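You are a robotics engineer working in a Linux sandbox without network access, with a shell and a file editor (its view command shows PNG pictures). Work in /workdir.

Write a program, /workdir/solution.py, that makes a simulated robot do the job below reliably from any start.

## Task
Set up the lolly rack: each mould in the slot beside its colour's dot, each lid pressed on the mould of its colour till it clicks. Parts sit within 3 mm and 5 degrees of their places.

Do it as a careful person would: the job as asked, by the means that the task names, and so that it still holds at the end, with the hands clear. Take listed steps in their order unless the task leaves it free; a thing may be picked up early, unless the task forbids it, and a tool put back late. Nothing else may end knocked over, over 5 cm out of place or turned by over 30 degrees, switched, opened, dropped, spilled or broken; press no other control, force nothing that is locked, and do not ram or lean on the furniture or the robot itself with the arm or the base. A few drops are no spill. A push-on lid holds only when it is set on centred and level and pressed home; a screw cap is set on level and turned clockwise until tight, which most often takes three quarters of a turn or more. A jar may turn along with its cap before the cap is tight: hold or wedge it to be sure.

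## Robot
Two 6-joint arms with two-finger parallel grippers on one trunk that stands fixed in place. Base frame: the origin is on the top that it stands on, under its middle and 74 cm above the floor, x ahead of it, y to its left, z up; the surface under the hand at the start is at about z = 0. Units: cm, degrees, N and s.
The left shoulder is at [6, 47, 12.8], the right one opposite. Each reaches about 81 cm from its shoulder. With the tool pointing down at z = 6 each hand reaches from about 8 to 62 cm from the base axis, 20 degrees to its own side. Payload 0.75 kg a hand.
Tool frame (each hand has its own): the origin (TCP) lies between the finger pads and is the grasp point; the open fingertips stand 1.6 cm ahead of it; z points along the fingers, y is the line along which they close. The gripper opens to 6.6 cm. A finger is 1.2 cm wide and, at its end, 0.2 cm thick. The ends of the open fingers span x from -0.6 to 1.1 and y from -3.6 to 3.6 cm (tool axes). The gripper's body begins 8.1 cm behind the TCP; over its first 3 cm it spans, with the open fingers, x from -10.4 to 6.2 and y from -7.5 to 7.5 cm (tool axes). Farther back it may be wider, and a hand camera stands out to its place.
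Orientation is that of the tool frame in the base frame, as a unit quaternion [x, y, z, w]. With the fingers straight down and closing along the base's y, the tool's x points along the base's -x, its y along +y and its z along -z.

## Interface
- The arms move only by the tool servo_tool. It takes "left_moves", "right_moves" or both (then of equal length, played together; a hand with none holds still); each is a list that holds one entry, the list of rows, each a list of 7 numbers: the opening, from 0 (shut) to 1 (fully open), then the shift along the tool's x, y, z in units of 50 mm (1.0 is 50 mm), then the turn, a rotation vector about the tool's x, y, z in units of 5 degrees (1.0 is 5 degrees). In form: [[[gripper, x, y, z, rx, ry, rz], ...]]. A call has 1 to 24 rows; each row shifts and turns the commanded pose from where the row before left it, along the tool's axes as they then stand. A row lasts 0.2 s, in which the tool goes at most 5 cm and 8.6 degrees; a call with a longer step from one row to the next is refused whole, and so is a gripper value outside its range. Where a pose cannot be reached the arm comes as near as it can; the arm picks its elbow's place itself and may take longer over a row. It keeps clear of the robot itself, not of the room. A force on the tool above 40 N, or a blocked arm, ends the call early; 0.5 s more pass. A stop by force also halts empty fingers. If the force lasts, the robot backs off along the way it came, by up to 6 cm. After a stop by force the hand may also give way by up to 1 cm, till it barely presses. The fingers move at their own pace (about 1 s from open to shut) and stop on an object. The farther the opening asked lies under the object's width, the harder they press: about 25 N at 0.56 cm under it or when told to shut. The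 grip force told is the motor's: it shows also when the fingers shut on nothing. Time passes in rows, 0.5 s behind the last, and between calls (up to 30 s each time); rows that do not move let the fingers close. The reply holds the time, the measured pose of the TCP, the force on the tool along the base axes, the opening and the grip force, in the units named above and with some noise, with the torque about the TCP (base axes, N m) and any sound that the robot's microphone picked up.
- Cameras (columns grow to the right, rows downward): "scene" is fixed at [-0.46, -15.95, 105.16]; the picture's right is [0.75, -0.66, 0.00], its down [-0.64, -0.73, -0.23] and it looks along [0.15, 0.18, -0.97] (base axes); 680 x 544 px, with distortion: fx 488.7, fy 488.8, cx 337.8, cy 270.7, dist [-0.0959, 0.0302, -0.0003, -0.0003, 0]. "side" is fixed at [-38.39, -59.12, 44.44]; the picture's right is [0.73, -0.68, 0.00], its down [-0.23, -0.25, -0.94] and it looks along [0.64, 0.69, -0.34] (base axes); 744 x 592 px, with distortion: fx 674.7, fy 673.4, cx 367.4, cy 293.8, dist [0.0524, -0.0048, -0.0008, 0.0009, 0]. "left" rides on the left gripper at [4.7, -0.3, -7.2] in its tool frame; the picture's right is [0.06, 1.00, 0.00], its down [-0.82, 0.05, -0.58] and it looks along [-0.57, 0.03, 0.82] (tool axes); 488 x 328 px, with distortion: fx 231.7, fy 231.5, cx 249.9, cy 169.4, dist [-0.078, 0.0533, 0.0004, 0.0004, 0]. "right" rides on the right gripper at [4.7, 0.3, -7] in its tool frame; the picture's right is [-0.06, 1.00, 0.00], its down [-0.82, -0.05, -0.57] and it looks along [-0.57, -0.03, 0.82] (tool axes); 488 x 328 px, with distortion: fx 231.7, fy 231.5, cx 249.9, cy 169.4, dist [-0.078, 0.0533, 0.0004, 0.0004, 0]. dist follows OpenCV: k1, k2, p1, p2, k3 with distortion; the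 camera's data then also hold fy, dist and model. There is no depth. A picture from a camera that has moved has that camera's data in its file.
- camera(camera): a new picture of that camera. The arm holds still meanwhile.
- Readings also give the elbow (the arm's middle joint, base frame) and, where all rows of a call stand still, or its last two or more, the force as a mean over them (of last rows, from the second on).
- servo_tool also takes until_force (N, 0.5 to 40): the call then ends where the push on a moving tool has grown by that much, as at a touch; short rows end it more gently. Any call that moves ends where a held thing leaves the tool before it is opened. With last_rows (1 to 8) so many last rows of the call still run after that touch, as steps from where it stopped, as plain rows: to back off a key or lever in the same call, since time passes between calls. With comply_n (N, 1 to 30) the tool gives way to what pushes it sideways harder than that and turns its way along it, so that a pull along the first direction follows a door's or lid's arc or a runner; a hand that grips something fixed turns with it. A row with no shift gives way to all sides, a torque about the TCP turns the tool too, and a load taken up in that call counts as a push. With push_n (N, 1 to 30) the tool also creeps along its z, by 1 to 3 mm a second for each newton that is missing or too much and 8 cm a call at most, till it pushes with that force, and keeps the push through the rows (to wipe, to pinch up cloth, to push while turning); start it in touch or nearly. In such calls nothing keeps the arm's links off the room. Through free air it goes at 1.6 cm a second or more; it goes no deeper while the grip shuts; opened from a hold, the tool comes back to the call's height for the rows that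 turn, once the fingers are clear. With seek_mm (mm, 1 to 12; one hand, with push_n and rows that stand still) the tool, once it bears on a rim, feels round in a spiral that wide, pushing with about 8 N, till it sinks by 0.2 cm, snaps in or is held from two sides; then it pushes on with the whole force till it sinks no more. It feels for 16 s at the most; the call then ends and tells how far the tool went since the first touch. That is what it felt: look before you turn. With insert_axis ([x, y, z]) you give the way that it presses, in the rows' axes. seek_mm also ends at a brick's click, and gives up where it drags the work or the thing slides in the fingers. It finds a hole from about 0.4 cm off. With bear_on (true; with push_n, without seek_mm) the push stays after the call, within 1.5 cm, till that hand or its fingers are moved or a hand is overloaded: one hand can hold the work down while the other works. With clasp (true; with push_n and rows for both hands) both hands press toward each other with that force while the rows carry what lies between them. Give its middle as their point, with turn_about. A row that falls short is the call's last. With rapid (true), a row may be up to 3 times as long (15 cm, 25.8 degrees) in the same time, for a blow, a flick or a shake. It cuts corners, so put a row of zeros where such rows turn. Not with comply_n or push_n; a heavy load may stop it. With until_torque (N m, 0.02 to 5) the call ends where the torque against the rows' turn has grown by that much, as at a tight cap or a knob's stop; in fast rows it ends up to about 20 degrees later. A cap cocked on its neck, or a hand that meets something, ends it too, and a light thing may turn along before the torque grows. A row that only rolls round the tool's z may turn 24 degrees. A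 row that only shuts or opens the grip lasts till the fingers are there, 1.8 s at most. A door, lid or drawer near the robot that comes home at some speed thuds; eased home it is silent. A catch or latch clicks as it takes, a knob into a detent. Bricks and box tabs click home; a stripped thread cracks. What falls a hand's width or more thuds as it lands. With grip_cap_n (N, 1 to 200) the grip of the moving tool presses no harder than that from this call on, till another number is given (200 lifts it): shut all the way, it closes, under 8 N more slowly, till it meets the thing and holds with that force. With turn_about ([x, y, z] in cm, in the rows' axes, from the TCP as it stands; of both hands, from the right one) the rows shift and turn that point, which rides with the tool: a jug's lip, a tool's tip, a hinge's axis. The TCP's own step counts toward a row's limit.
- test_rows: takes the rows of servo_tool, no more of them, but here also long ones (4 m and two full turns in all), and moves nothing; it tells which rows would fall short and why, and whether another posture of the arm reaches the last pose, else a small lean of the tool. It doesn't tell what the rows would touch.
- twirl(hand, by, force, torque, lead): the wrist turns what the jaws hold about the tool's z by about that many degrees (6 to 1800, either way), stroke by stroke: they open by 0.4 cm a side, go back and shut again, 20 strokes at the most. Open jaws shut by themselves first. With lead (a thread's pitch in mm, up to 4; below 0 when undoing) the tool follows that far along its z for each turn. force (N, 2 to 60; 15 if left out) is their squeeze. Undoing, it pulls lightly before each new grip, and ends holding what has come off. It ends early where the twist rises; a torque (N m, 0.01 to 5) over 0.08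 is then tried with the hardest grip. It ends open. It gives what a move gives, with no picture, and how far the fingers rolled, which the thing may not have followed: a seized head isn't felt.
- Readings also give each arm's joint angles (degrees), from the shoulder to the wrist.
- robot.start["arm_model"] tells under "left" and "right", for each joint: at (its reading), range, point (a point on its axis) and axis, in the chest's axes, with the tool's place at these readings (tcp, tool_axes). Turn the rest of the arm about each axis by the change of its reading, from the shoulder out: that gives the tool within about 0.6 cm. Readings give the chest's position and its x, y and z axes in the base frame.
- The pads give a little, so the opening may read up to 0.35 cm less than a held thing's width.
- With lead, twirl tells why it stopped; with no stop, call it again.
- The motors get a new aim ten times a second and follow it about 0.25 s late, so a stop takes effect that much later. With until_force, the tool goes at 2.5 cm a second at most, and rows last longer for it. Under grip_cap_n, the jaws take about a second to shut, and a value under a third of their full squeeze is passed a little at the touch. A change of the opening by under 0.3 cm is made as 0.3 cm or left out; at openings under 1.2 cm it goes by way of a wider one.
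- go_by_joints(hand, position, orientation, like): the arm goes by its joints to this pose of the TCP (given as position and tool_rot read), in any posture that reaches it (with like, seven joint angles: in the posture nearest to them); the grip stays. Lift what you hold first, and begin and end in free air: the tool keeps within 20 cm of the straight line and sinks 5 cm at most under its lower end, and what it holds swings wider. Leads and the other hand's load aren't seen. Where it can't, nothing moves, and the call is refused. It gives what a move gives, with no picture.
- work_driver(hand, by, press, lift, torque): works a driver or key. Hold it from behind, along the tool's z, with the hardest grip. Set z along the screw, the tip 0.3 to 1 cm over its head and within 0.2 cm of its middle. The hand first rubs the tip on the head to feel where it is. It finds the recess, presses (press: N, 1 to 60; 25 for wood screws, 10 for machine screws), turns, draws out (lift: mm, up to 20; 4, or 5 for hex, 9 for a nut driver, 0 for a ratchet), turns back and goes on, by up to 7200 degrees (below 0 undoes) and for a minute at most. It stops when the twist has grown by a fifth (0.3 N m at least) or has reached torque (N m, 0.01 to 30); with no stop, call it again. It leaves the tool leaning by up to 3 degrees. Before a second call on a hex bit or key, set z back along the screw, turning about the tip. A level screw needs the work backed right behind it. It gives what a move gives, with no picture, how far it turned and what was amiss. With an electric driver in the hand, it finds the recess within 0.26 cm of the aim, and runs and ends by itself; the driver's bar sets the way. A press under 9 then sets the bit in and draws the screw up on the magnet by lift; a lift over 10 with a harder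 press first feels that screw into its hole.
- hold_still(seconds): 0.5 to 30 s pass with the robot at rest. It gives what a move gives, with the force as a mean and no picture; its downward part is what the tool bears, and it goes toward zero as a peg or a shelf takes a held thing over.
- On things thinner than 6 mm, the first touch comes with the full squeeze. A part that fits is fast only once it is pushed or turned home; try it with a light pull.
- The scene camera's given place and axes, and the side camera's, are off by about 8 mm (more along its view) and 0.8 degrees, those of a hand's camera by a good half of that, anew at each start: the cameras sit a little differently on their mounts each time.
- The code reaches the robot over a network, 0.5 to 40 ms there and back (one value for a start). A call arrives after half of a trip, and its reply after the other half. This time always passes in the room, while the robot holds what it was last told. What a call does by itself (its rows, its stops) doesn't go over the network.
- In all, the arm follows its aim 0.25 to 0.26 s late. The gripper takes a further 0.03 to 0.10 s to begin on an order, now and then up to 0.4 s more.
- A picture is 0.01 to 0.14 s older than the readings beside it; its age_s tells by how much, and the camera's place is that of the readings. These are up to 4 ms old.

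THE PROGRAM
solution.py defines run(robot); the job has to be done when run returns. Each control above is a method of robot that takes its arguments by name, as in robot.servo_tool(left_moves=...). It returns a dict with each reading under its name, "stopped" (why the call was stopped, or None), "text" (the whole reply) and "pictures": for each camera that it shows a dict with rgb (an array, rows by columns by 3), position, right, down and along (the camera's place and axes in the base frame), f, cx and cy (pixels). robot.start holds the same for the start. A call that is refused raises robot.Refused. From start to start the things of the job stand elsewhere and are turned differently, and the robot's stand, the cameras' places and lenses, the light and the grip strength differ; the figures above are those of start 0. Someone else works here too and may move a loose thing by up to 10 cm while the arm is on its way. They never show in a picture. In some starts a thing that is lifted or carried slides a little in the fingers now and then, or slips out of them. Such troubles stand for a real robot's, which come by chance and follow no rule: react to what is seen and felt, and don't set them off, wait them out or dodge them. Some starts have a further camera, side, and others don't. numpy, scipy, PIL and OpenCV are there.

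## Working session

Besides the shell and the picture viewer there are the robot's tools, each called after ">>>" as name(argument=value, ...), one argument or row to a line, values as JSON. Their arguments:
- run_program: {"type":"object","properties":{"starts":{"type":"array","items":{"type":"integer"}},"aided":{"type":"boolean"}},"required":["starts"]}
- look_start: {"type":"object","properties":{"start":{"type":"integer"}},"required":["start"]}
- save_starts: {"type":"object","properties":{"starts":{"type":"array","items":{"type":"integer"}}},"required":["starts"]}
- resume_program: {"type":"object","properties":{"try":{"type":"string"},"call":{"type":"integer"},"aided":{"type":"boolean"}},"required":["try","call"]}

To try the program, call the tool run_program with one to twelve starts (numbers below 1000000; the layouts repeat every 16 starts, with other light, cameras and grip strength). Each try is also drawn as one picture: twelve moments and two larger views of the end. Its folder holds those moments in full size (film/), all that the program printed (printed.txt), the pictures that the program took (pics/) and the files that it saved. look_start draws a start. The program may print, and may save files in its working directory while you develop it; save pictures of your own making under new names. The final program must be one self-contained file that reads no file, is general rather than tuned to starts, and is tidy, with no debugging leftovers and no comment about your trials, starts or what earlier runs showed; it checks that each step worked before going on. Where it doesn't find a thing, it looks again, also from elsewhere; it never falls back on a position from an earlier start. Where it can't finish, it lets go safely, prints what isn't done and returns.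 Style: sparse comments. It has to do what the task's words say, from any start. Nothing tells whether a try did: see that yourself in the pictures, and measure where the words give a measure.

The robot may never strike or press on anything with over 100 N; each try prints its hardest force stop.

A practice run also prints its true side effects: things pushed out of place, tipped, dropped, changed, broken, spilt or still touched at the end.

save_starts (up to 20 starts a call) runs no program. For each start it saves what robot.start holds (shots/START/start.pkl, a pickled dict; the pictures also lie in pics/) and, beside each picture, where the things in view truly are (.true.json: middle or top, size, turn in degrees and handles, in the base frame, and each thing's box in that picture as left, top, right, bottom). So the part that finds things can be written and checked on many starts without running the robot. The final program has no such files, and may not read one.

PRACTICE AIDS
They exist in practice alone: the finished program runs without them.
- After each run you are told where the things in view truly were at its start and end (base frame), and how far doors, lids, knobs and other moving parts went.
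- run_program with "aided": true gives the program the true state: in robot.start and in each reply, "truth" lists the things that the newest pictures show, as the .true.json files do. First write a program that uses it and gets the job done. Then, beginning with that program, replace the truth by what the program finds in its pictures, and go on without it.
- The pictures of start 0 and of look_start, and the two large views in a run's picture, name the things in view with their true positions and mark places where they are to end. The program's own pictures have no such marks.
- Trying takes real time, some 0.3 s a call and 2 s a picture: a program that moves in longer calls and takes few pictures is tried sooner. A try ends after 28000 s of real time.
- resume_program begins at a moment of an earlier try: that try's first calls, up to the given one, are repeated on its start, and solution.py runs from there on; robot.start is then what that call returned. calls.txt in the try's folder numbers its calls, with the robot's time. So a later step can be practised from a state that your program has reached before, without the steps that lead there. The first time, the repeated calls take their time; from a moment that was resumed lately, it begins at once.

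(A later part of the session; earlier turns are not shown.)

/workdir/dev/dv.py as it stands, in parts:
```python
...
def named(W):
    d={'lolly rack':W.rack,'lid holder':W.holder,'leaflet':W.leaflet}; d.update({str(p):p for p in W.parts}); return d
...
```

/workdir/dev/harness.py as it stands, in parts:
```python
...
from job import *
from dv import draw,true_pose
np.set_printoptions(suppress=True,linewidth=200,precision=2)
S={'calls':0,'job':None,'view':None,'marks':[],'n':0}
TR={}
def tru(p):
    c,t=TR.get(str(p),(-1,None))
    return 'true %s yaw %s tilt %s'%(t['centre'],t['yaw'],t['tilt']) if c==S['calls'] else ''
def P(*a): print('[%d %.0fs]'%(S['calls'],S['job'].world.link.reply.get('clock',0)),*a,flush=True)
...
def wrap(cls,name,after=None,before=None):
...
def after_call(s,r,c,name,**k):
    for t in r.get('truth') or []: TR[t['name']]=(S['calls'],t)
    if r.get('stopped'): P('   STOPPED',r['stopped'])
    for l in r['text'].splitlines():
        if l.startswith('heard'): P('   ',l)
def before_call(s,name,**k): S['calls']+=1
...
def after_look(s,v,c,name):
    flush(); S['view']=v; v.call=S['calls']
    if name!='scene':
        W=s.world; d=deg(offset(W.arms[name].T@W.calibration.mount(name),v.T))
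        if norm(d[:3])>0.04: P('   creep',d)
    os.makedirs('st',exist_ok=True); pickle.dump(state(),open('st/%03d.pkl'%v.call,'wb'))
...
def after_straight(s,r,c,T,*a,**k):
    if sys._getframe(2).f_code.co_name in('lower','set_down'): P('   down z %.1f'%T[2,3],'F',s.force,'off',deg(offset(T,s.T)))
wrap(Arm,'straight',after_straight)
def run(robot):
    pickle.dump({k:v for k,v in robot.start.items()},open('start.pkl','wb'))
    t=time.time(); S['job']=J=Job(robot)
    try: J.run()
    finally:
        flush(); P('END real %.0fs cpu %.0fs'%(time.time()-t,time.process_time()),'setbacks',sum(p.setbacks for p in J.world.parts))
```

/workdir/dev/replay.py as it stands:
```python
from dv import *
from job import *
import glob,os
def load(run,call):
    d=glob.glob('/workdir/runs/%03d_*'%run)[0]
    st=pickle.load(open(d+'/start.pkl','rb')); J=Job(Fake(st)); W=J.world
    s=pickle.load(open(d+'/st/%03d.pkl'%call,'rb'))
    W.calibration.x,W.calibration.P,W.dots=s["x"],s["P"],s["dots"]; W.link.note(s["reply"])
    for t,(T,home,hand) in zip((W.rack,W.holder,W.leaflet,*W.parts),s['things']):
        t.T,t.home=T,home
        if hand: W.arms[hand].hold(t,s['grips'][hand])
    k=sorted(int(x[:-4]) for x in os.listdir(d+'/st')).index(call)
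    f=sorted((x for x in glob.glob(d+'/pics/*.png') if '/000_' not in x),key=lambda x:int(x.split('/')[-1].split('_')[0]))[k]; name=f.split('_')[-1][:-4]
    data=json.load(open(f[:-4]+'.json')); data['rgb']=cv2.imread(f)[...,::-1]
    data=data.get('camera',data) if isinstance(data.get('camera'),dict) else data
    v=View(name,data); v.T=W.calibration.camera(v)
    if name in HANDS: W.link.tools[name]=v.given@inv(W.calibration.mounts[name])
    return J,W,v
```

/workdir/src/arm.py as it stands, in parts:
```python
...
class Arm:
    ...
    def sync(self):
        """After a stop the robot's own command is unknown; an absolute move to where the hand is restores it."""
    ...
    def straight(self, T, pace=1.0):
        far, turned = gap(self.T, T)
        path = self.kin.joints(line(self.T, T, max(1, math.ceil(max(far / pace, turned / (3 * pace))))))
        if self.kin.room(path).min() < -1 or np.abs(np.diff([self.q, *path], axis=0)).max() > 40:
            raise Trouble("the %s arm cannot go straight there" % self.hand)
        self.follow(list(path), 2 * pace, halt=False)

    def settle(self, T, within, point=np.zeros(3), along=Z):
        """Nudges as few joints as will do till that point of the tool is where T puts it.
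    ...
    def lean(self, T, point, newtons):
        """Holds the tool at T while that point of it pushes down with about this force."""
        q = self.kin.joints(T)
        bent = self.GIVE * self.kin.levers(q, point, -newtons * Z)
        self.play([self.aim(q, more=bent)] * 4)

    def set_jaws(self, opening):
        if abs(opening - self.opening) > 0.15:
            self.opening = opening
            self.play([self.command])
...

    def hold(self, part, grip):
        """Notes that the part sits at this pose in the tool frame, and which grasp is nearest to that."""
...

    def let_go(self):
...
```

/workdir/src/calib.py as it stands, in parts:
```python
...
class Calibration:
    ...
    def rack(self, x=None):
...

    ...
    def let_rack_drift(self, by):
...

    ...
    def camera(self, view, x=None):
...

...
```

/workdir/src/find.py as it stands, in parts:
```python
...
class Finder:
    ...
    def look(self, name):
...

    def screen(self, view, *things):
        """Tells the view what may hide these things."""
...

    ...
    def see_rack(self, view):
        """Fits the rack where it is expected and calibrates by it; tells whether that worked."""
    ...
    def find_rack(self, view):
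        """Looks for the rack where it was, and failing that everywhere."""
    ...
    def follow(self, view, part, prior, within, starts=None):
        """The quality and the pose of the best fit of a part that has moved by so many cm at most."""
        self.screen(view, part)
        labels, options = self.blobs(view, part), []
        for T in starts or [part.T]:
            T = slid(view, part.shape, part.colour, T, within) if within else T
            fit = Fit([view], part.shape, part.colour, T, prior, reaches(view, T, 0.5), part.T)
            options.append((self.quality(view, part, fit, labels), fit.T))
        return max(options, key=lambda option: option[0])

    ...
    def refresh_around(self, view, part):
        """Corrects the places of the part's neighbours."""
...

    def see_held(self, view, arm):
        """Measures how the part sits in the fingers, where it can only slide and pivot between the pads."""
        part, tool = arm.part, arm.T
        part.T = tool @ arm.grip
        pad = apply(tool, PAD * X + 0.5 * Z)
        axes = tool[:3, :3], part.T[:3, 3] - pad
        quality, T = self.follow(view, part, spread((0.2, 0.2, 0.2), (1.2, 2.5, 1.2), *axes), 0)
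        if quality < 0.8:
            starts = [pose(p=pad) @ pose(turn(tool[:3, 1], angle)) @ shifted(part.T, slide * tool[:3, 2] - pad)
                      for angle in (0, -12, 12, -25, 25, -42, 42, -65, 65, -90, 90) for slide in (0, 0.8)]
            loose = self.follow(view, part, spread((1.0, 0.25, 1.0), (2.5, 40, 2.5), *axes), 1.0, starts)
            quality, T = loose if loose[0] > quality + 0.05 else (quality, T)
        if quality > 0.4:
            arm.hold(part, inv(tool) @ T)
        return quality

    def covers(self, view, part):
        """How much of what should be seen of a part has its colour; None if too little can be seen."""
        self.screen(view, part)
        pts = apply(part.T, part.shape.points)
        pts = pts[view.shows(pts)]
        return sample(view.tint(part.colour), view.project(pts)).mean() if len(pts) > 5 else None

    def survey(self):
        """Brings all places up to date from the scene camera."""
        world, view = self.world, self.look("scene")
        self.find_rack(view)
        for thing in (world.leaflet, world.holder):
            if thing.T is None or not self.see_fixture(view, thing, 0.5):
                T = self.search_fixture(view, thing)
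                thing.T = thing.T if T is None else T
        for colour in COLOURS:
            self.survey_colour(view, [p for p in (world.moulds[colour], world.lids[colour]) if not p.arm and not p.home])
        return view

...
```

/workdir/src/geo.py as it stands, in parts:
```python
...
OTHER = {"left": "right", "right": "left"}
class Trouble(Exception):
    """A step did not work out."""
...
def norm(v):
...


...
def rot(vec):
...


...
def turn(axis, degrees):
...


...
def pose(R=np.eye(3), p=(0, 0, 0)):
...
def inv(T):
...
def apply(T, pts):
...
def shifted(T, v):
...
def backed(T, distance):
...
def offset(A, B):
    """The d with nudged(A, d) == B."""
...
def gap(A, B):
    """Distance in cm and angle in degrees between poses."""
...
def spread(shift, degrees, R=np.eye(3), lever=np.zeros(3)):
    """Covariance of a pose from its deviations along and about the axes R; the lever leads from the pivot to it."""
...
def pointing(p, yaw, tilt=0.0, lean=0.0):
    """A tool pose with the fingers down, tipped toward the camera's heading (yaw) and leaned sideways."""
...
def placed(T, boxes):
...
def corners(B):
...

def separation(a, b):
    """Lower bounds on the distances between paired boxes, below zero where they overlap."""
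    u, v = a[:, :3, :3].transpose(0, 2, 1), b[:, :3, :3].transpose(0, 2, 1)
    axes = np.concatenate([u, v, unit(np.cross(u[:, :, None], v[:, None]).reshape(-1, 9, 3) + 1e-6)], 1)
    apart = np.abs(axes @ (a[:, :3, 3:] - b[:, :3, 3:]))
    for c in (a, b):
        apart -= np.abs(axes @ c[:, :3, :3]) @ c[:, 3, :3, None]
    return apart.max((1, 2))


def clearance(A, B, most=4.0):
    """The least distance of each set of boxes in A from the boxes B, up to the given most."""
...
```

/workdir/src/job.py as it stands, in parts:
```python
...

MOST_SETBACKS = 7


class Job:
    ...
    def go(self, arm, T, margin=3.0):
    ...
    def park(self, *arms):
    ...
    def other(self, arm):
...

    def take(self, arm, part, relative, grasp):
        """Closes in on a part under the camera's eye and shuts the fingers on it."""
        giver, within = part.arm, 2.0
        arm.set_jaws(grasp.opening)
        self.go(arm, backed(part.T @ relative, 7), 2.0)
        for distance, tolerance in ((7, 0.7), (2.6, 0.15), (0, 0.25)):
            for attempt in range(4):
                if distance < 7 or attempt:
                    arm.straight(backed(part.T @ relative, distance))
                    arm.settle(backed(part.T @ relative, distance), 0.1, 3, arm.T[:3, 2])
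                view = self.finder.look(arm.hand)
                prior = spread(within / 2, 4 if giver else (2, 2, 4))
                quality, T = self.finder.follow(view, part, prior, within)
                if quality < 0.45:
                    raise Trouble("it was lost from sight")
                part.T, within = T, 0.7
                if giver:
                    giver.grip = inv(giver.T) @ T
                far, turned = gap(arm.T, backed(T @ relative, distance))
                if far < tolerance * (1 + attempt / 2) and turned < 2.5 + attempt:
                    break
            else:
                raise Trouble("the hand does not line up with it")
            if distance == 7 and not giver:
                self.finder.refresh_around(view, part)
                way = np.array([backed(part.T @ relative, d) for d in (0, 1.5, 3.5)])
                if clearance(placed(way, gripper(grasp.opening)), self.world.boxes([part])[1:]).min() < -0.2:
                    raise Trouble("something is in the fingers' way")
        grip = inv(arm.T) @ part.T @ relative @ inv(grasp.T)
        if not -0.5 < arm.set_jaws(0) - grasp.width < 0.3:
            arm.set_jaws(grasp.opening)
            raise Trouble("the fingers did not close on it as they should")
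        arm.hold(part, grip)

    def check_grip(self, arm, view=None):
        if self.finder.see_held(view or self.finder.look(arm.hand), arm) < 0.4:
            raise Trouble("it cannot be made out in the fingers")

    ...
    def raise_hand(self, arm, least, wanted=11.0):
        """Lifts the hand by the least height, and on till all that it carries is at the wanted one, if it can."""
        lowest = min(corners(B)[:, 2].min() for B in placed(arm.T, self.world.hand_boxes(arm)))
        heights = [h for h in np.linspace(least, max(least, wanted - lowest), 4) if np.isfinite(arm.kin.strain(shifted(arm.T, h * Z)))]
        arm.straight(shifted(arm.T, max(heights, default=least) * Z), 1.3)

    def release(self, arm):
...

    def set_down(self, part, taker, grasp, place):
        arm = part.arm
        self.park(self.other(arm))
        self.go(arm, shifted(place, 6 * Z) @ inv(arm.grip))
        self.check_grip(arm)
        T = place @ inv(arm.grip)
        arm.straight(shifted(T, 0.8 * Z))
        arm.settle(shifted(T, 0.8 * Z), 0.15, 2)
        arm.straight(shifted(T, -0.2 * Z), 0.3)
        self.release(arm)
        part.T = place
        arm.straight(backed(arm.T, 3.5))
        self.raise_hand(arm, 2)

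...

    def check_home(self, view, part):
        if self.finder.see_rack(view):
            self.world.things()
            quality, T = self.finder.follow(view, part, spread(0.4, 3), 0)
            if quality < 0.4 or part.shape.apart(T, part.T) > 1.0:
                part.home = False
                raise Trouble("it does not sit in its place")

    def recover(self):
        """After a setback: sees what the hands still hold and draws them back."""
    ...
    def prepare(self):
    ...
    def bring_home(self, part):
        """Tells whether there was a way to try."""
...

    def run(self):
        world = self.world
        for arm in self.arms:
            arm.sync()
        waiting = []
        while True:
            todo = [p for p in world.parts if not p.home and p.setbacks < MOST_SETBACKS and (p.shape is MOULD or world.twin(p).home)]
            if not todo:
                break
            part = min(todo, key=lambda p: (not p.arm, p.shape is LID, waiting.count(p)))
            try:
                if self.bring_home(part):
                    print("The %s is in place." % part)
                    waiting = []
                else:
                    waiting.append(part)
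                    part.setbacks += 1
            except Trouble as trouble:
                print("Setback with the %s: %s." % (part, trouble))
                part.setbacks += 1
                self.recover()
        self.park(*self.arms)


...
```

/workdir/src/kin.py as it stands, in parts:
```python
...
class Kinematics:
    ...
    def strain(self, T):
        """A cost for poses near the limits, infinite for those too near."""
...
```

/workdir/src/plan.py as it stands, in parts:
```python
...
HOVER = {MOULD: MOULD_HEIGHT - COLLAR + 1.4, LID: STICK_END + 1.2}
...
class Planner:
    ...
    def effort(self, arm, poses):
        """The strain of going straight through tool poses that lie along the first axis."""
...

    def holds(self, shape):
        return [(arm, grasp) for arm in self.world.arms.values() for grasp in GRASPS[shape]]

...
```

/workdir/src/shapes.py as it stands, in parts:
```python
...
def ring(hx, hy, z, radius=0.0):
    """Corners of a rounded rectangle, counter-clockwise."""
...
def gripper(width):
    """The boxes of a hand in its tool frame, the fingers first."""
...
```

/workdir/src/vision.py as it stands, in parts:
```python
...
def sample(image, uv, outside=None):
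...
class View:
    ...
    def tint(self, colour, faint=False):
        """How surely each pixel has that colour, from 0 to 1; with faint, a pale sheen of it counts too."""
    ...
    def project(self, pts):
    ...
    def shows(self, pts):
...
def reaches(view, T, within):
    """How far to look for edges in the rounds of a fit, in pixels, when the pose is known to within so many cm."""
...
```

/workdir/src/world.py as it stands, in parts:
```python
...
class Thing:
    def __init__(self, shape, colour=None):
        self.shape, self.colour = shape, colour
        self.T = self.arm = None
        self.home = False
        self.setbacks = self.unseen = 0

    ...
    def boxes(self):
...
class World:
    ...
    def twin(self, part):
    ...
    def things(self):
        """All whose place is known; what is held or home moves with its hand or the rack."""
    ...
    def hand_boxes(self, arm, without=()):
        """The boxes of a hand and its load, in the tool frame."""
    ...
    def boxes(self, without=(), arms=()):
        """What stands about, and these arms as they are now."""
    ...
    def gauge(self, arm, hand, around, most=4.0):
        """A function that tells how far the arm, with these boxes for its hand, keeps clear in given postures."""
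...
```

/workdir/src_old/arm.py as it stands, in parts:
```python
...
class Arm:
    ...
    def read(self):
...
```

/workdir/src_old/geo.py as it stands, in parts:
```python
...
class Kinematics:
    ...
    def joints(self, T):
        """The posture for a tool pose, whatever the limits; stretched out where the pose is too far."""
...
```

View /workdir/dev/a.png

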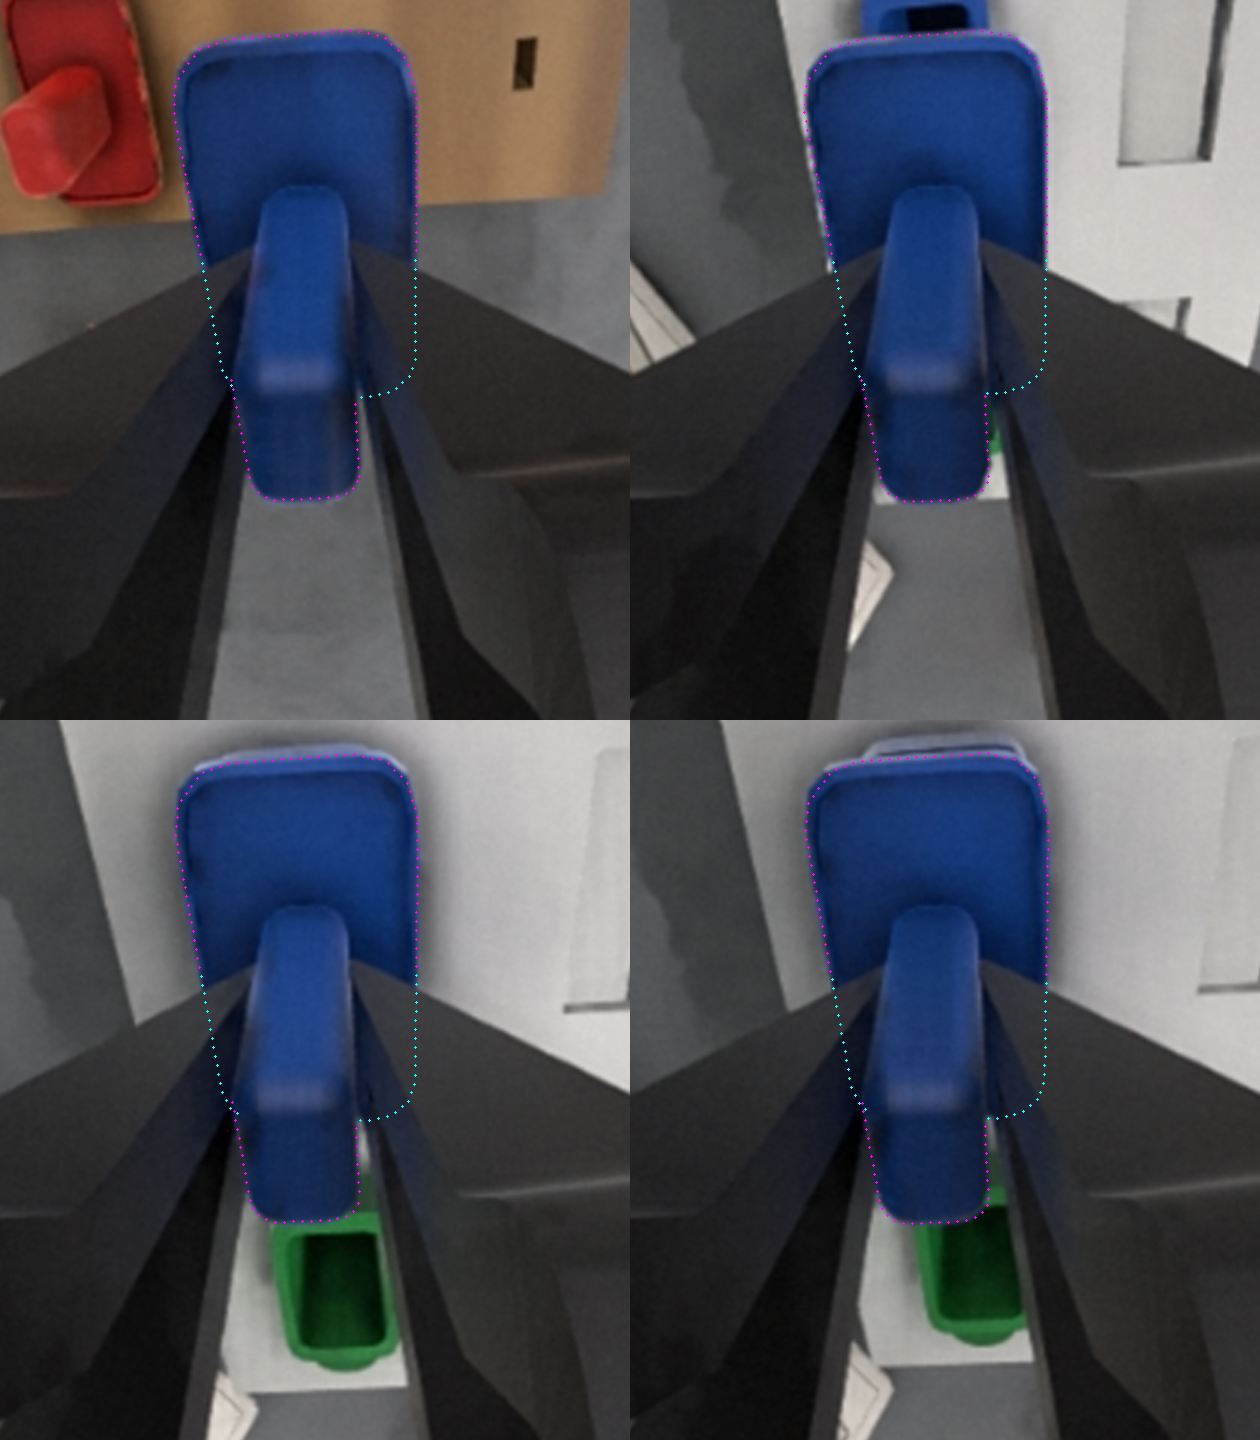

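```bash
cd /workdir/src; python3 - <<'E'
def sub(f,a,b,n=1):
    s=open(f).read(); assert s.count(a)>=1,(f,a); assert n==0 or s.count(a)==n,(f,a,s.count(a)); open(f,'w').write(s.replace(a,b))
def between(f,a,b,new):
    s=open(f).read(); i=s.index(a); j=s.index(b,i); open(f,'w').write(s[:i]+new+s[j:])
sub('find.py','''            fit = Fit([view], part.shape, part.colour, T, prior, reaches(view, T, 0.5), part.T)''',
'''            fit = Fit([view], part.shape, part.colour, T, prior, reaches(view, T, 0.25 if part.arm else 0.5), part.T)''')
between('find.py','    def see_held(','    def covers(','''    def see_held(self, view, arm):
        """Measures how the part sits in the fingers, where it can only slide and pivot between the pads."""
        part, tool, pad = arm.part, arm.T, PAD * X + 0.5 * Z
        closing = arm.grip[:3, 0 if arm.grasp.across else 1]
        square = pose(rot(np.cross(closing, Y) * np.sign(closing[1])), pad) @ shifted(arm.grip, -pad)
        square[1, 3], play, last = 0, 4 if part.shape is LID and not arm.grasp.head else 1.2, arm.grip
        axes = tool[:3, :3], tool[:3, :3] @ (square[:3, 3] - pad)
        arm.grip = square
        quality, T = self.follow(view, part, spread((0.3, 0.15, 0.3), (play, 4, play), *axes), 0, [tool @ last])
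        if quality < 0.7:
            starts = [tool @ pose(turn(Y, angle), pad + slide * Z) @ shifted(square, -pad)
                      for angle in (0, -6, 6, -13, 13, -25, 25, -42, 42, -65, 65, -90, 90) for slide in (0, 0.7)]
            loose = self.follow(view, part, spread((1.0, 0.15, 1.0), (play, 40, play), *axes), 1.0, starts)
            quality, T = loose if loose[0] > quality + 0.05 else (quality, T)
        arm.hold(part, inv(tool) @ T if quality > 0.4 else last)
        return quality

''')
sub('find.py','''        self.find_rack(view)
        for thing in (world.leaflet''','''        if self.find_rack(view):
            for part in world.parts:
                part.home = part.home and self.covers(view, part) > 0.25
        for thing in (world.leaflet''')
sub('find.py','''has its colour; None if too little can be seen."""
        self.screen(view, part)
        pts = apply(part.T, part.shape.points)
        pts = pts[view.shows(pts)]
        return sample(view.tint(part.colour), view.project(pts)).mean() if len(pts) > 5 else None''','''has its colour; 1 if too little of it can be seen to tell."""
        self.screen(view, part)
        pts = apply(part.T, part.shape.points)
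        pts = pts[view.shows(pts) & (pts[:, 2] > RACK_TOP)]
        return sample(view.tint(part.colour, True), view.project(pts)).mean() if len(pts) > 5 else 1.0''')
sub('plan.py','''    def holds(self, shape):''','''    def spare_places(self, arm):
        """Tool poses in which the held part can be left on a free patch of the table, the gentlest first."""
        world, hand = self.world, self.world.hand_boxes(arm)
        T = np.array([pointing((x, y, 0), *angles) for x, y, *angles in
                      self.random.uniform((12, -48, -180, -55, -55), (46, 48, 180, 55, 55), (3000, 5))])
        T[:, 2, 3] = 0.15 - bottom(placed(T, hand))
        part = T @ arm.grip
        fall = np.min([between(part[:, 2, :3], sign * rest[2, :3]) for rest, _, _ in RESTS[arm.part.shape] for sign in (1, -1)], 0) / 8 \\
            if arm.part.shape is MOULD else part[:, 2, 3]
        cost = self.effort(arm, np.array([T, shifted(T, 8 * Z)])) + fall
        T = T[np.argsort(cost)[:min(200, np.isfinite(cost).sum())]]
        return T[world.gauge(arm, hand, world.boxes(arms=[world.arms[OTHER[arm.hand]]])[1:], 6)(arm.kin.joints(T)) > 5]

    def holds(self, shape):''')
sub('geo.py','''def separation(a, b):''','''def bottom(boxes):
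    return (boxes[..., 2, 3] - (np.abs(boxes[..., 2, :3]) * boxes[..., 3, :3]).sum(-1)).min(-1)


def separation(a, b):''')
between('job.py','    def take(','    def check_grip(','''    def take(self, arm, part, relative, grasp):
        """Closes in on a part under the camera's eye and shuts the fingers on it."""
        giver, T, within = part.arm, part.T, 2.0
        opening = min(WIDEST, grasp.opening + 1.2 * bool(giver))
        arm.set_jaws(opening)
        self.go(arm, backed(T @ relative, 7), 2.0)
        for distance, tolerance in ((7, 0.7), (2.6, 0.3 if giver else 0.18), (0, 0.3)):
            for attempt in range(4):
                if distance < 7 or attempt:
                    arm.straight(backed(T @ relative, distance))
                    arm.settle(backed(T @ relative, distance), 0.13, along=arm.T[:3, 2])
                view = self.finder.look(arm.hand)
                prior = spread(0.4, (2, 4, 2), giver.T[:3, :3]) if giver else spread(within / 2, (2, 2, 4))
                quality, T = self.finder.follow(view, part, prior, within, [T])
                if quality < 0.45:
                    raise Trouble("it was lost from sight")
                part.T, within = T, 0.7
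                far, turned = gap(arm.T, backed(T @ relative, distance))
                if far < tolerance * (1 + attempt / 2) and turned < 2.5 + attempt + 2 * bool(giver):
                    break
            else:
                raise Trouble("the hand does not line up with it")
            if distance == 7 and not giver:
                self.finder.refresh_around(view, part)
                way = np.array([backed(T @ relative, d) for d in (0, 1.5, 3.5)])
                if clearance(placed(way, gripper(opening)), self.world.boxes([part])[1:]).min() < -0.2:
                    raise Trouble("something is in the fingers' way")
        grip = inv(arm.T) @ T @ relative @ inv(grasp.T)
        if not -0.5 < arm.set_jaws(0) - grasp.width < 0.3:
            arm.set_jaws(opening)
            raise Trouble("the fingers did not close on it as they should")
        arm.hold(part, grip)

''')
sub('job.py','lowest = min(corners(B)[:, 2].min() for B in placed(arm.T, self.world.hand_boxes(arm)))','lowest = bottom(placed(arm.T, self.world.hand_boxes(arm)))')
between('job.py','    def set_down(','    def check_home(','''    def leave(self, arm, T):
        """Brings the held part down to the table with the tool at T, lets go and draws back."""
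        arm.straight(shifted(T, 0.8 * Z))
        arm.settle(shifted(T, 0.8 * Z), 0.15)
        arm.straight(shifted(T, -0.15 * Z), 0.3)
        self.release(arm)
        arm.straight(backed(arm.T, 3.5))
        self.raise_hand(arm, 2)

    def set_down(self, part, taker, grasp, place):
        arm = part.arm
        self.park(self.other(arm))
        self.go(arm, shifted(place, 6 * Z) @ inv(arm.grip))
        self.check_grip(arm)
        self.leave(arm, place @ inv(arm.grip))

    def put_aside(self, arm):
        for T in self.planner.spare_places(arm)[:4]:
            try:
                self.go(arm, shifted(T, 8 * Z))
                return self.leave(arm, T)
            except Trouble as trouble:
                print("While putting a part aside: %s." % trouble)
                self.recover()
                if not arm.part:
                    return

    def line_up(self, arm, part, seat, height, slack):
        """Holds the part that high over its seat, as seen by the hand's camera."""
        end = ring(2, 1, -MOULD_HEIGHT if part.shape is MOULD else -PLUG)
        for attempt in range(6):
            view = self.finder.look(arm.hand)
            if not self.finder.see_rack(view):
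                raise Trouble("the rack is not where it was")
            self.check_grip(arm, view)
            wanted, now = shifted(seat(), height * Z), arm.T @ arm.grip
            miss = apply(now, end) - apply(wanted, end)
            if norm(miss[:, :2]).max() < slack + 0.03 * attempt and abs(miss[:, 2].mean()) < 0.3 and gap(now, wanted)[1] < 2:
                return
            T = wanted @ inv(arm.grip)
            if gap(now, wanted)[1] > 8 or norm(miss[:, :2]).max() > 1.5:
                arm.straight(shifted(T, max(0, HOVER[part.shape] + 1 - height) * Z))
            if gap(arm.T, T)[0] > 0.6:
                arm.straight(T)
            arm.settle(T, slack / 2, apply(arm.grip, end.mean(0)))
        raise Trouble("it does not line up with its seat")

    def lower(self, arm, seat, heights):
        """Goes down in steps; tells whether the hand kept up with all of them."""
        for height in heights:
            T = shifted(seat, height * Z) @ inv(arm.grip)
            arm.straight(T, 0.5)
            if arm.T[2, 3] - T[2, 3] > 0.5:
                return False
        return True

    def hang_mould(self, arm, part, seat):
        entry = MOULD_HEIGHT - COLLAR
        self.line_up(arm, part, seat, entry + 0.55, 0.1)
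        last = max(0.15, self.world.rack.T[2, 3] + 0.15 - bottom(placed(seat() @ inv(arm.grip), gripper(arm.width))))
        if self.lower(arm, seat(), (entry - 0.4, entry - 1.1, 4.5, 2 + last / 2, last)):
            return True
        self.raise_to(arm, seat(), entry + 0.8)
        return False

    def press_lid(self, arm, part, seat):
        """Sets the lid on and pushes it down ever harder till it clicks."""
        self.line_up(arm, part, seat, STICK_END + 1, 0.5)
        if not self.lower(arm, seat(), (5.4, 4.5, PLUG + 0.7)):
            raise Trouble("its stick does not go in")
        self.line_up(arm, part, seat, PLUG + 0.5, 0.1)
        arm.heard, clicked = "", False
        self.lower(arm, seat(), (0.3,))
        for newtons in range(5, 50, 4):
            height = (arm.T @ arm.grip)[2, 3] - seat()[2, 3]
            if clicked or (newtons > 14 and height > 0.5) or (newtons > 20 and norm(arm.force) > 34):
                break
            arm.lean(shifted(seat(), min(height, 0.4) * Z) @ inv(arm.grip), arm.grip[:3, 3], newtons)
            clicked = "snap" in arm.heard or "click" in arm.heard
        arm.lean(arm.T, arm.grip[:3, 3], 0)
        if not clicked:
            self.raise_to(arm, seat(), STICK_END + 1)
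        return clicked

    def raise_to(self, arm, seat, height):
        arm.straight(shifted(arm.T, (seat[2, 3] + height - (arm.T @ arm.grip)[2, 3]) * Z))

    def fit(self, part, arm, grasp, flipped):
        world = self.world

        def seat():
            return world.seat(part.colour) @ pose(p=AIMS[part.misses % len(AIMS)]) @ (HALF_TURN if flipped else np.eye(4))

        self.park(self.other(arm))
        tallest = max([0] + [p.shape.vertices[:, 2].max() + COLLAR * (p.shape is part.shape is MOULD) for p in world.parts if p.home])
        over = [shifted(seat(), (HOVER[part.shape] + 0.5 + share * tallest) * Z) @ inv(arm.grip) for share in (1, 0.5, 0)]
        self.go(arm, next((T for T in over if arm.kin.strain(T) < 2.5), over[-1]), 2.0)
        while not (self.hang_mould if part.shape is MOULD else self.press_lid)(arm, part, seat):
            part.misses += 1
            world.calibration.let_rack_drift(0.2)
            if part.misses % 3 == 0:
                raise Trouble("it does not go home")
        self.release(arm)
        part.home = True
        world.calibration.let_rack_drift(0.15)
        self.raise_hand(arm, 5.5)
        self.check_home(self.finder.look(arm.hand), part)

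''')
sub('job.py','MOST_SETBACKS = 7\n','''MOST_SETBACKS = 10
AIMS = ((0, 0, 0), (0, 0, 0), (0, 0.15, 0), (0, -0.15, 0), (0.18, 0, 0), (-0.18, 0, 0))  # after so many misses
''')
sub('world.py','self.setbacks = self.unseen = 0','self.setbacks = self.unseen = self.misses = 0')
between('job.py','    def run(self):','def run(robot):','''    def attempt(self, part):
        """Tries to bring a part home; a part that makes no headway in the hand is put aside."""
        try:
            if self.bring_home(part):
                print("The %s is in place." % part)
                return True
            print("There is no way to bring the %s home for now." % part)
            stuck = True
        except Trouble as trouble:
            print("Setback with the %s: %s." % (part, trouble))
            self.recover()
            stuck = part.setbacks % 3 == 2
        part.setbacks += 1
        if part.arm and (stuck or part.setbacks >= MOST_SETBACKS):
            self.put_aside(part.arm)
        return not stuck

    def run(self):
        world, waiting = self.world, []
        for arm in self.arms:
            arm.sync()
        for _ in range(100):
            todo = [p for p in world.parts if not p.home and (p.arm or p.setbacks < MOST_SETBACKS)
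                    and (p.shape is MOULD or world.twin(p).home)]
            if todo:
                part = min(todo, key=lambda p: (not p.arm, p.shape is LID, waiting.count(p)))
                waiting = waiting if self.attempt(part) else waiting + [part]
                continue
            done = [p for p in world.parts if p.home]
            try:
                self.prepare()
            except Trouble as trouble:
                print("While checking the result: %s." % trouble)
                self.recover()
            if all(p.home for p in done):
                break
        left = [str(p) for p in world.parts if not p.home]
        print("Not in place: %s." % ", ".join(left) if left else "The rack is set up.")


''')
E
cd /workdir; cat > solution.py <<'E'
import sys; sys.path[:0]=['/workdir/src','/workdir/dev']
from harness import run
E
python3 - <<'E'
s=open('/workdir/dev/harness.py').read()
s=s.replace("""    for t in r.get('truth') or []: TR[t['name']]=(S['calls'],t)""","""    for t in r.get('truth') or []:
        o=TR.get(t['name']); th=named(S['job'].world).get(t['name'])
        if o and th and not th.arm and norm(np.subtract(o[1]['centre'],t['centre']))>0.45 and o[2]==th.home and not o[3]: P('   !!MOVED',t['name'],o[1]['centre'],'at',o[0],'->',t['centre'],t['yaw'],t['tilt'])
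        TR[t['name']]=(S['calls'],t,th and th.home,th and bool(th.arm))""")
s=s.replace("c,t=TR.get(str(p),(-1,None))","c,t=TR.get(str(p),(-1,None))[:2]").replace("import draw,true_pose","import draw,true_pose,named")
s=s.replace("if norm(d[:3])>0.04: P('   creep',d)","pass")
s=s.replace("def run(robot):","""def after_settle(s,r,c,T,within,point=np.zeros(3),**k):
    if S['calls']>c[0]: P('   settle',S['calls']-c[0],'calls',c[1],'->',deg(offset(T@pose(p=point),s.T@pose(p=point))))
wrap(Arm,'settle',after_settle,lambda s,T,within,point=np.zeros(3),**k:(S['calls'],offset(T@pose(p=point),s.T@pose(p=point))[:3]))
def run(robot):""")
s=s.replace("in('lower','set_down')","in('lower','leave')")
open('/workdir/dev/harness.py','w').write(s)
E
cd dev; python3 -c "import harness"; python3 - <<'E'
from replay import *
def deg(d): return np.r_[d[:3],np.degrees(d[3:])]
for c in (53,55,60,96,129,138,152,356,365,415,465,467,482,504):
    J,W,v=load(12,c); a=W.arms[v.name]; g=a.grip.copy(); t=time.time(); W.things()
    for b in W.arms.values():
        if b is not a and b.part: b.let_go()
    q=J.finder.see_held(v,a); print(c,a.part,'q %.2f'%q,deg(offset(inv(a.grasp.T),a.grip)),a.grasp.pitch,'%.2fs'%(time.time()-t))
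t=time.time(); T=J.planner.spare_places(a); print(len(T),T[0],time.time()-t)
E
```

```text
53 blue mould q 0.80 [-0.08  0.08 -0.12  1.11  0.03  0.54] 0 0.03s
55 blue mould q 0.75 [-0.1   0.09 -0.1   1.16 -0.29  0.48] 0 0.03s
60 blue mould q 0.70 [-0.42  0.2   0.44  1.33 -1.54  3.2 ] -7 0.70s
96 green mould q 0.81 [-0.1   0.02 -0.14 -0.18  0.12  0.04] 0 0.03s
129 yellow mould q 0.82 [ 0.07  0.03 -0.06  0.59  0.08 -0.14] 0 0.03s
138 yellow mould q 0.80 [ 0.07  0.03 -0.06  0.59  0.07 -0.03] 0 0.03s
152 yellow mould q 0.80 [ 0.07  0.04 -0.06  0.57  0.08  0.  ] 0 0.03s
356 blue lid q 0.95 [ 0.06  0.09  0.06  0.11  0.65 -0.21] 0 0.03s
365 blue lid q 0.85 [ 0.05  0.1   0.11 -0.03  1.75 -0.37] 0 0.03s
415 blue lid q 0.85 [0.02 0.12 0.06 0.23 0.25 0.11] 0 0.03s
465 green lid q 0.77 [ 0.05  0.13 -0.13 -1.58 -0.24 -0.22] 90 0.03s
467 green lid q 0.72 [ 0.04  0.12 -0.12  0.07 -0.55 -0.11] 90 0.03s
482 green lid q 0.70 [-0.13  0.13 -0.6   0.09 -6.14 -0.21] 105 0.77s
504 green lid q 0.73 [-0.12  0.16 -0.89  7.26 -6.54 -1.93] 105 0.69s
44 [[ -0.97   0.24  -0.02  45.03]
 [  0.24   0.96   0.11 -32.55]
 [  0.05   0.1   -0.99   2.55]
 [  0.     0.     0.     1.  ]] 0.1882927417755127
```

```bash
cd /workdir/dev; cat > ih8.py <<'E'
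from replay import *
def deg(d): return np.r_[d[:3],np.degrees(d[3:])]
rng=np.random.default_rng(0); pad=PAD*X+.5*Z
for c in (53,55,60,98,129,138,145,356,365,415,436):
    J,W,v=load(12,c); a=W.arms[v.name]; p=a.part
    for b in W.arms.values():
        if b is not a and b.part: b.let_go()
    g0=inv([g for g in GRASPS[p.shape] if g.head and g.pitch==0 and not g.across and gap(inv(g.T),a.grip)[1]<40][0].T)
    a.hold(p,g0); q0=J.finder.see_held(v,a); g=a.grip.copy(); out=[]
    tip=-(8.8 if p.shape is MOULD else .6)*Z
    for k in range(12):
        s=(0.3,1)[k%2]
        a.hold(p,pose(turn(Y,s*rng.uniform(-15,15)),pad+s*np.array([rng.uniform(-.3,.3),0,rng.uniform(-.8,.2)]))@shifted(g,-pad))
        q=J.finder.see_held(v,a); e=apply(a.grip,tip)-apply(g,tip)
        out.append('%.2f:%.2f/%.2f'%(q,norm(e[:2]),e[2]) if norm(e)>0.1 else '.')
    print(c,p,'%.2f'%q0,*out)
E
time python3 ih8.py
```

```text
53 blue mould 0.80 . . . . . . . . . . . .
55 blue mould 0.75 . 0.71:0.85/0.27 . . . . . . . . . .
60 blue mould 0.71 . . . . . . . . . . . .
98 green mould 0.78 . . . . . . . . . . . .
129 yellow mould 0.82 . . . . . . . . . . . .
138 yellow mould 0.80 . . . . . . . . . . . .
145 yellow mould 0.70 . . . . . . . . . . . .
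356 blue lid 0.95 . . . . . . . . . . . .
365 blue lid 0.86 . . . . . . . . . . . .
415 blue lid 0.85 . . . . . . . . . . . .
436 blue lid 0.87 . . . . . . . . . . . .
real	0m20.513s
user	0m20.829s
sys	0m0.297s
```

```bash
cd /workdir/src; sed -i 's/if quality < 0.7:/if quality < 0.78:/; s/loose if loose\[0\] > quality + 0.05 else/loose if loose[0] > quality + 0.03 else/' find.py; cd ../dev; python3 ih8.py
```

```text
53 blue mould 0.80 . . . . . . . . . . . .
55 blue mould 0.75 . 0.76:0.19/0.06 . . . . . . . . . .
60 blue mould 0.71 . . . . . . . . . . . .
98 green mould 0.78 . . . . . . . . . . . .
129 yellow mould 0.82 . . . . . . . . . . . .
138 yellow mould 0.80 . . . . . . . . . . . .
145 yellow mould 0.70 . . . . . . . . . . . .
356 blue lid 0.95 . . . . . . . . . . . .
365 blue lid 0.86 . . . . . . . . . . . .
415 blue lid 0.85 . . . . . . . . . . . .
436 blue lid 0.87 . . . . . . . . . . . .
```

>>> run_program(
  starts=[3,0],
  aided=true,
)

```text
start 3: the program ran to its end; ended at 1451 s after 934 calls; force stops 0; side effects: none; picture: runs/014_start3/film.png
truly, at the start (base frame, cm): lolly rack middle [24.0, 5.9, 4.1], turned -103.0 degrees; red mould middle [28.3, 36.0, 4.4], turned -100.0 degrees; yellow mould middle [31.1, 24.1, 4.4], turned -26.0 degrees; green mould middle [22.5, 25.4, 4.4], turned -98.0 degrees; blue mould middle [20.2, 34.2, 4.4], turned 100.0 degrees; red lid middle [15.8, -26.1, 6.8], turned -89.0 degrees; yellow lid middle [18.9, -11.9, 1.8], turned 107.0 degrees; green lid middle [29.7, -20.4, 1.8], turned -108.0 degrees; blue lid middle [9.8, -26.2, 6.8], turned -89.0 degrees; leaflet middle [50.3, 9.1, 13.3], turned -81.0 degrees; lid holder middle [12.8, -26.1, 3.4], turned -89.0 degrees
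truly, at the end (base frame, cm): lolly rack middle [24.0, 6.0, 4.1], turned -103.0 degrees; red mould middle [22.1, 11.1, 5.0], turned -103.0 degrees; yellow mould middle [20.0, 2.3, 5.0], turned -104.0 degrees; green mould middle [27.9, 9.7, 5.0], turned -103.0 degrees; blue mould middle [25.9, 1.0, 5.0], turned 77.0 degrees; red lid middle [22.1, 11.1, 8.9], turned 77.0 degrees; yellow lid middle [29.7, 39.0, 2.4], turned -149.0 degrees; green lid middle [27.9, 9.7, 8.9], turned 77.0 degrees; blue lid middle [25.9, 1.0, 8.9], turned -104.0 degrees; lid holder middle [12.8, -26.1, 3.4], turned -89.0 degrees
eft True share 0.68 n 69 moved [ 0.01 -0.07  0.01  0.    0.19  0.1 ]
[905 1401s]    held red lid q 0.86 w 1.08 change [-0.03 -0.   -0.06 -0.44 -1.14  0.03] vs Hy0 [-0.18 -0.    0.05 -0.27 -0.61  0.33] true [22.2, 11.2, 10.3] yaw 77.0 tilt 1
[911 1410s]    settle 6 calls [0.04 0.17 0.35] -> [-0.02 -0.01 -0.02 -0.39 -0.08 -0.09]
[912 1410s]    rack left True share 0.64 n 63 moved [ 0.01 -0.06  0.01  0.05  0.19  0.14]
[912 1410s]    held red lid q 0.87 w 1.08 change [-0.01  0.    0.02 -0.04  0.01 -0.04] vs Hy0 [-0.19 -0.    0.06 -0.31 -0.59  0.29] true [22.1, 11.1, 9.9] yaw 77.0 tilt 0
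[913 1411s]    down z 12.8 F [-0.3  0.8 -0.2] off [ 0.01 -0.05  0.07 -0.02 -0.09 -0.14]
[914 1413s]    lean 5 F [-0.18 -0.23 -0.26] off [ 0.03 -0.03  0.   -0.    0.08 -0.05] h 0.37
[915 1414s]    lean 9 F [ 0.09 -0.25  0.24] off [ 0.05  0.   -0.02 -0.    0.08 -0.06] h 0.35
[916 1416s]    lean 13 F [-0.07 -0.17  0.62] off [-0.    0.09 -0.11  0.08  0.15 -0.06] h 0.25
[917 1417s]    lean 17 F [ 0.8  -2.79  3.73] off [-0.01  0.06 -0.15  0.08  0.15 -0.06] h 0.10
[918 1418s]     heard: snap
[918 1418s]    lean 21 F [ 0.74 -3.88 13.41] off [-0.02  0.05 -0.12 -0.1   0.01 -0.07] h -0.03
[919 1420s]    lean 0 F [ 0.02 -1.54  4.98] off [ 0.01 -0.    0.03  0.    0.    0.  ] h 0.00
[922 1423s]    rack left True share 0.90 n 101 moved [ 0.03  0.03  0.01 -0.04  0.13 -0.06]
[922 1423s]    see red lid q 0.87 [ 0.06  0.07  0.03 -0.54 -2.16 -0.28] true [22.1, 11.1, 8.9] yaw 77.0 tilt 0
The red lid is in place.
[924 1427s]    rack scene True share 0.98 n 201 moved [-0.02  0.01  0.01 -0.01  0.05 -0.05]
[924 1427s] survey yl:30,40/111 
[924 1427s] plan yellow lid pick L Tx105 > hand over R Hy0 > fit
[927 1435s]    locate yellow lid q 0.50 (array([30.45, 39.97,  1.88]), 111) 0.0 true [29.7, 39.0, 2.4] yaw -149.0 tilt 68
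[927 1435s]    leaflet False share 1.00 [0. 0. 0. 0. 0. 0.]
[929 1438s]    locate yellow lid q 0.49 (array([30.45, 39.97,  1.88]), 111) 0.0 true [29.7, 39.0, 2.4] yaw -149.0 tilt 68
[929 1438s]    leaflet True share 0.92 [-0.14  0.08 -0.    0.15 -0.16 -0.  ]
[931 1442s]    locate yellow lid q 0.51 (array([30.45, 39.97,  1.88]), 111) 0.0 true [29.7, 39.0, 2.4] yaw -149.0 tilt 68
[931 1442s]    leaflet False share 1.00 [0. 0. 0. 0. 0. 0.]
Setback with the yellow lid: it is not where it was.
[934 1451s]    rack scene True share 0.97 n 200 moved [-0.01  0.    0.01 -0.01  0.06 -0.02]
[934 1451s] survey yl:30,40/111 
Not in place: yellow lid.
[934 1451s] END real 1575s cpu 100s setbacks 20

start 0: the program ran to its end; ended at 921 s after 614 calls; force stops 0; side effects: none; picture: runs/014_start0/film.png
truly, at the start (base frame, cm): lolly rack middle [30.2, 3.4, 4.1], turned 112.0 degrees; red mould middle [35.2, 36.5, 4.4], turned 84.0 degrees; yellow mould middle [35.4, 25.1, 4.4], turned 31.0 degrees; green mould middle [25.0, 25.8, 4.4], turned -119.0 degrees; blue mould middle [20.7, 36.1, 4.4], turned 38.0 degrees; red lid middle [37.4, -32.8, 6.8], turned -81.0 degrees; yellow lid middle [19.3, -28.9, 1.8], turned -50.0 degrees; green lid middle [41.5, -20.7, 1.8], turned 96.0 degrees; blue lid middle [30.6, -22.6, 1.8], turned -57.0 degrees; leaflet middle [61.1, -0.1, 13.3], turned -94.0 degrees; lid holder middle [34.4, -33.3, 3.4], turned -81.0 degrees
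truly, at the end (base frame, cm): lolly rack middle [30.3, 3.0, 4.1], turned 111.0 degrees; red mould middle [34.7, -0.2, 5.0], turned 111.0 degrees; yellow mould middle [31.5, 8.3, 5.0], turned -70.0 degrees; green mould middle [29.1, -2.3, 5.0], turned -69.0 degrees; blue mould middle [25.9, 6.1, 5.0], turned -69.0 degrees; red lid middle [34.7, -0.2, 8.9], turned -69.0 degrees; yellow lid middle [31.5, 8.3, 8.9], turned 111.0 degrees; green lid middle [29.1, -2.3, 8.9], turned -68.0 degrees; blue lid middle [25.9, 6.1, 8.9], turned 112.0 degrees; lid holder middle [34.5, -33.3, 3.4], turned -81.0 degrees
05  0.14  0.05]
[586 882s]    held green lid q 0.90 w 1.10 change [-0.   -0.01  0.02  0.19 -0.18  0.61] vs Hy0 [-0.19  0.04  0.04 -0.57 -0.11  0.04] true [29.2, -2.3, 16.1] yaw -69.0 tilt 0
[587 884s]    down z 17.8 F [2.8 4.3 1.5] off [-0.04  0.17  0.21  0.38  0.09  0.22]
[588 886s]    down z 16.9 F [2.5 4.  2.3] off [-0.02  0.18 -0.02  0.31 -0.    0.18]
[589 888s]    down z 13.7 F [ 0.7  2.6 -0.1] off [-0.03  0.16  0.04  0.31 -0.01  0.25]
[590 888s]    rack right True share 0.70 n 67 moved [-0.03 -0.03  0.01  0.18  0.26  0.01]
[590 888s]    held green lid q 0.86 w 1.10 change [ 0.14 -0.01  0.12  0.12  4.34 -0.22] vs Hy7 [-0.37  0.03  0.18 -0.45 -2.76 -0.13] true [29.4, -2.1, 10.2] yaw -68.0 tilt 0
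[597 898s]    settle 7 calls [0.25 0.   0.11] -> [-0.07 -0.01 -0.01  0.22 -0.32  0.28]
[598 898s]    rack right True share 0.71 n 72 moved [-0.02 -0.01 -0.    0.09  0.24  0.04]
[598 898s]    held green lid q 0.88 w 1.10 change [-0.03 -0.01 -0.02  0.29 -0.79  0.2 ] vs Hy7 [-0.4   0.03  0.16 -0.16 -3.55  0.06] true [29.2, -2.1, 10.1] yaw -68.0 tilt 5
[599 899s]    down z 12.8 F [-1.2 -1.6 -0.6] off [-0.3   0.07  0.33  0.05  0.19 -0.02]
[600 901s]    lean 5 F [-0.95 -1.26 -0.52] off [-0.26  0.16  0.28  0.24  0.06 -0.03] h 0.68
[601 902s]    lean 9 F [1.23 1.9  1.2 ] off [-0.23  0.09  0.06  0.08  0.03 -0.03] h 0.46
[602 903s]    lean 13 F [0.47 0.29 1.15] off [-0.29  0.02  0.03 -0.17  0.07 -0.03] h 0.43
[603 905s]    lean 17 F [-0.05 -0.42  1.41] off [-0.3  -0.02 -0.2  -0.46  0.26 -0.02] h 0.20
[604 906s]    lean 21 F [0.96 1.92 6.07] off [-0.26  0.   -0.06 -0.46  0.26 -0.02] h 0.14
[605 907s]    lean 25 F [ 1.12  3.72 15.33] off [-0.29  0.05 -0.15 -0.2   0.23 -0.03] h -0.01
[606 909s]    lean 29 F [ 0.82  3.15 17.03] off [-0.3   0.04 -0.01 -0.27  0.13 -0.03] h -0.02
[607 910s]    lean 33 F [ 1.34  4.12 20.52] off [-0.31  0.04 -0.01 -0.2   0.23 -0.03] h -0.03
[608 911s]     heard: snap
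[608 911s]    lean 37 F [ 2.22  5.42 21.02] off [-0.29  0.06 -0.09 -0.11  0.16 -0.04] h -0.12
[609 913s]    lean 0 F [2.04 2.68 2.54] off [ 0.03 -0.02  0.02  0.09 -0.07 -0.  ] h -0.10
[612 916s]    rack right True share 0.88 n 92 moved [-0.02  0.02 -0.01  0.1   0.15 -0.03]
[612 916s]    see green lid q 0.90 [-0.06 -0.02  0.01  0.11  0.25  0.11] true [29.1, -2.3, 8.9] yaw -68.0 tilt 0
The green lid is in place.
[614 921s]    rack scene True share 0.96 n 192 moved [ 0.01 -0.06  0.04 -0.01 -0.04  0.03]
[614 921s] survey  
The rack is set up.
[614 921s] END real 1034s cpu 73s setbacks 6
```

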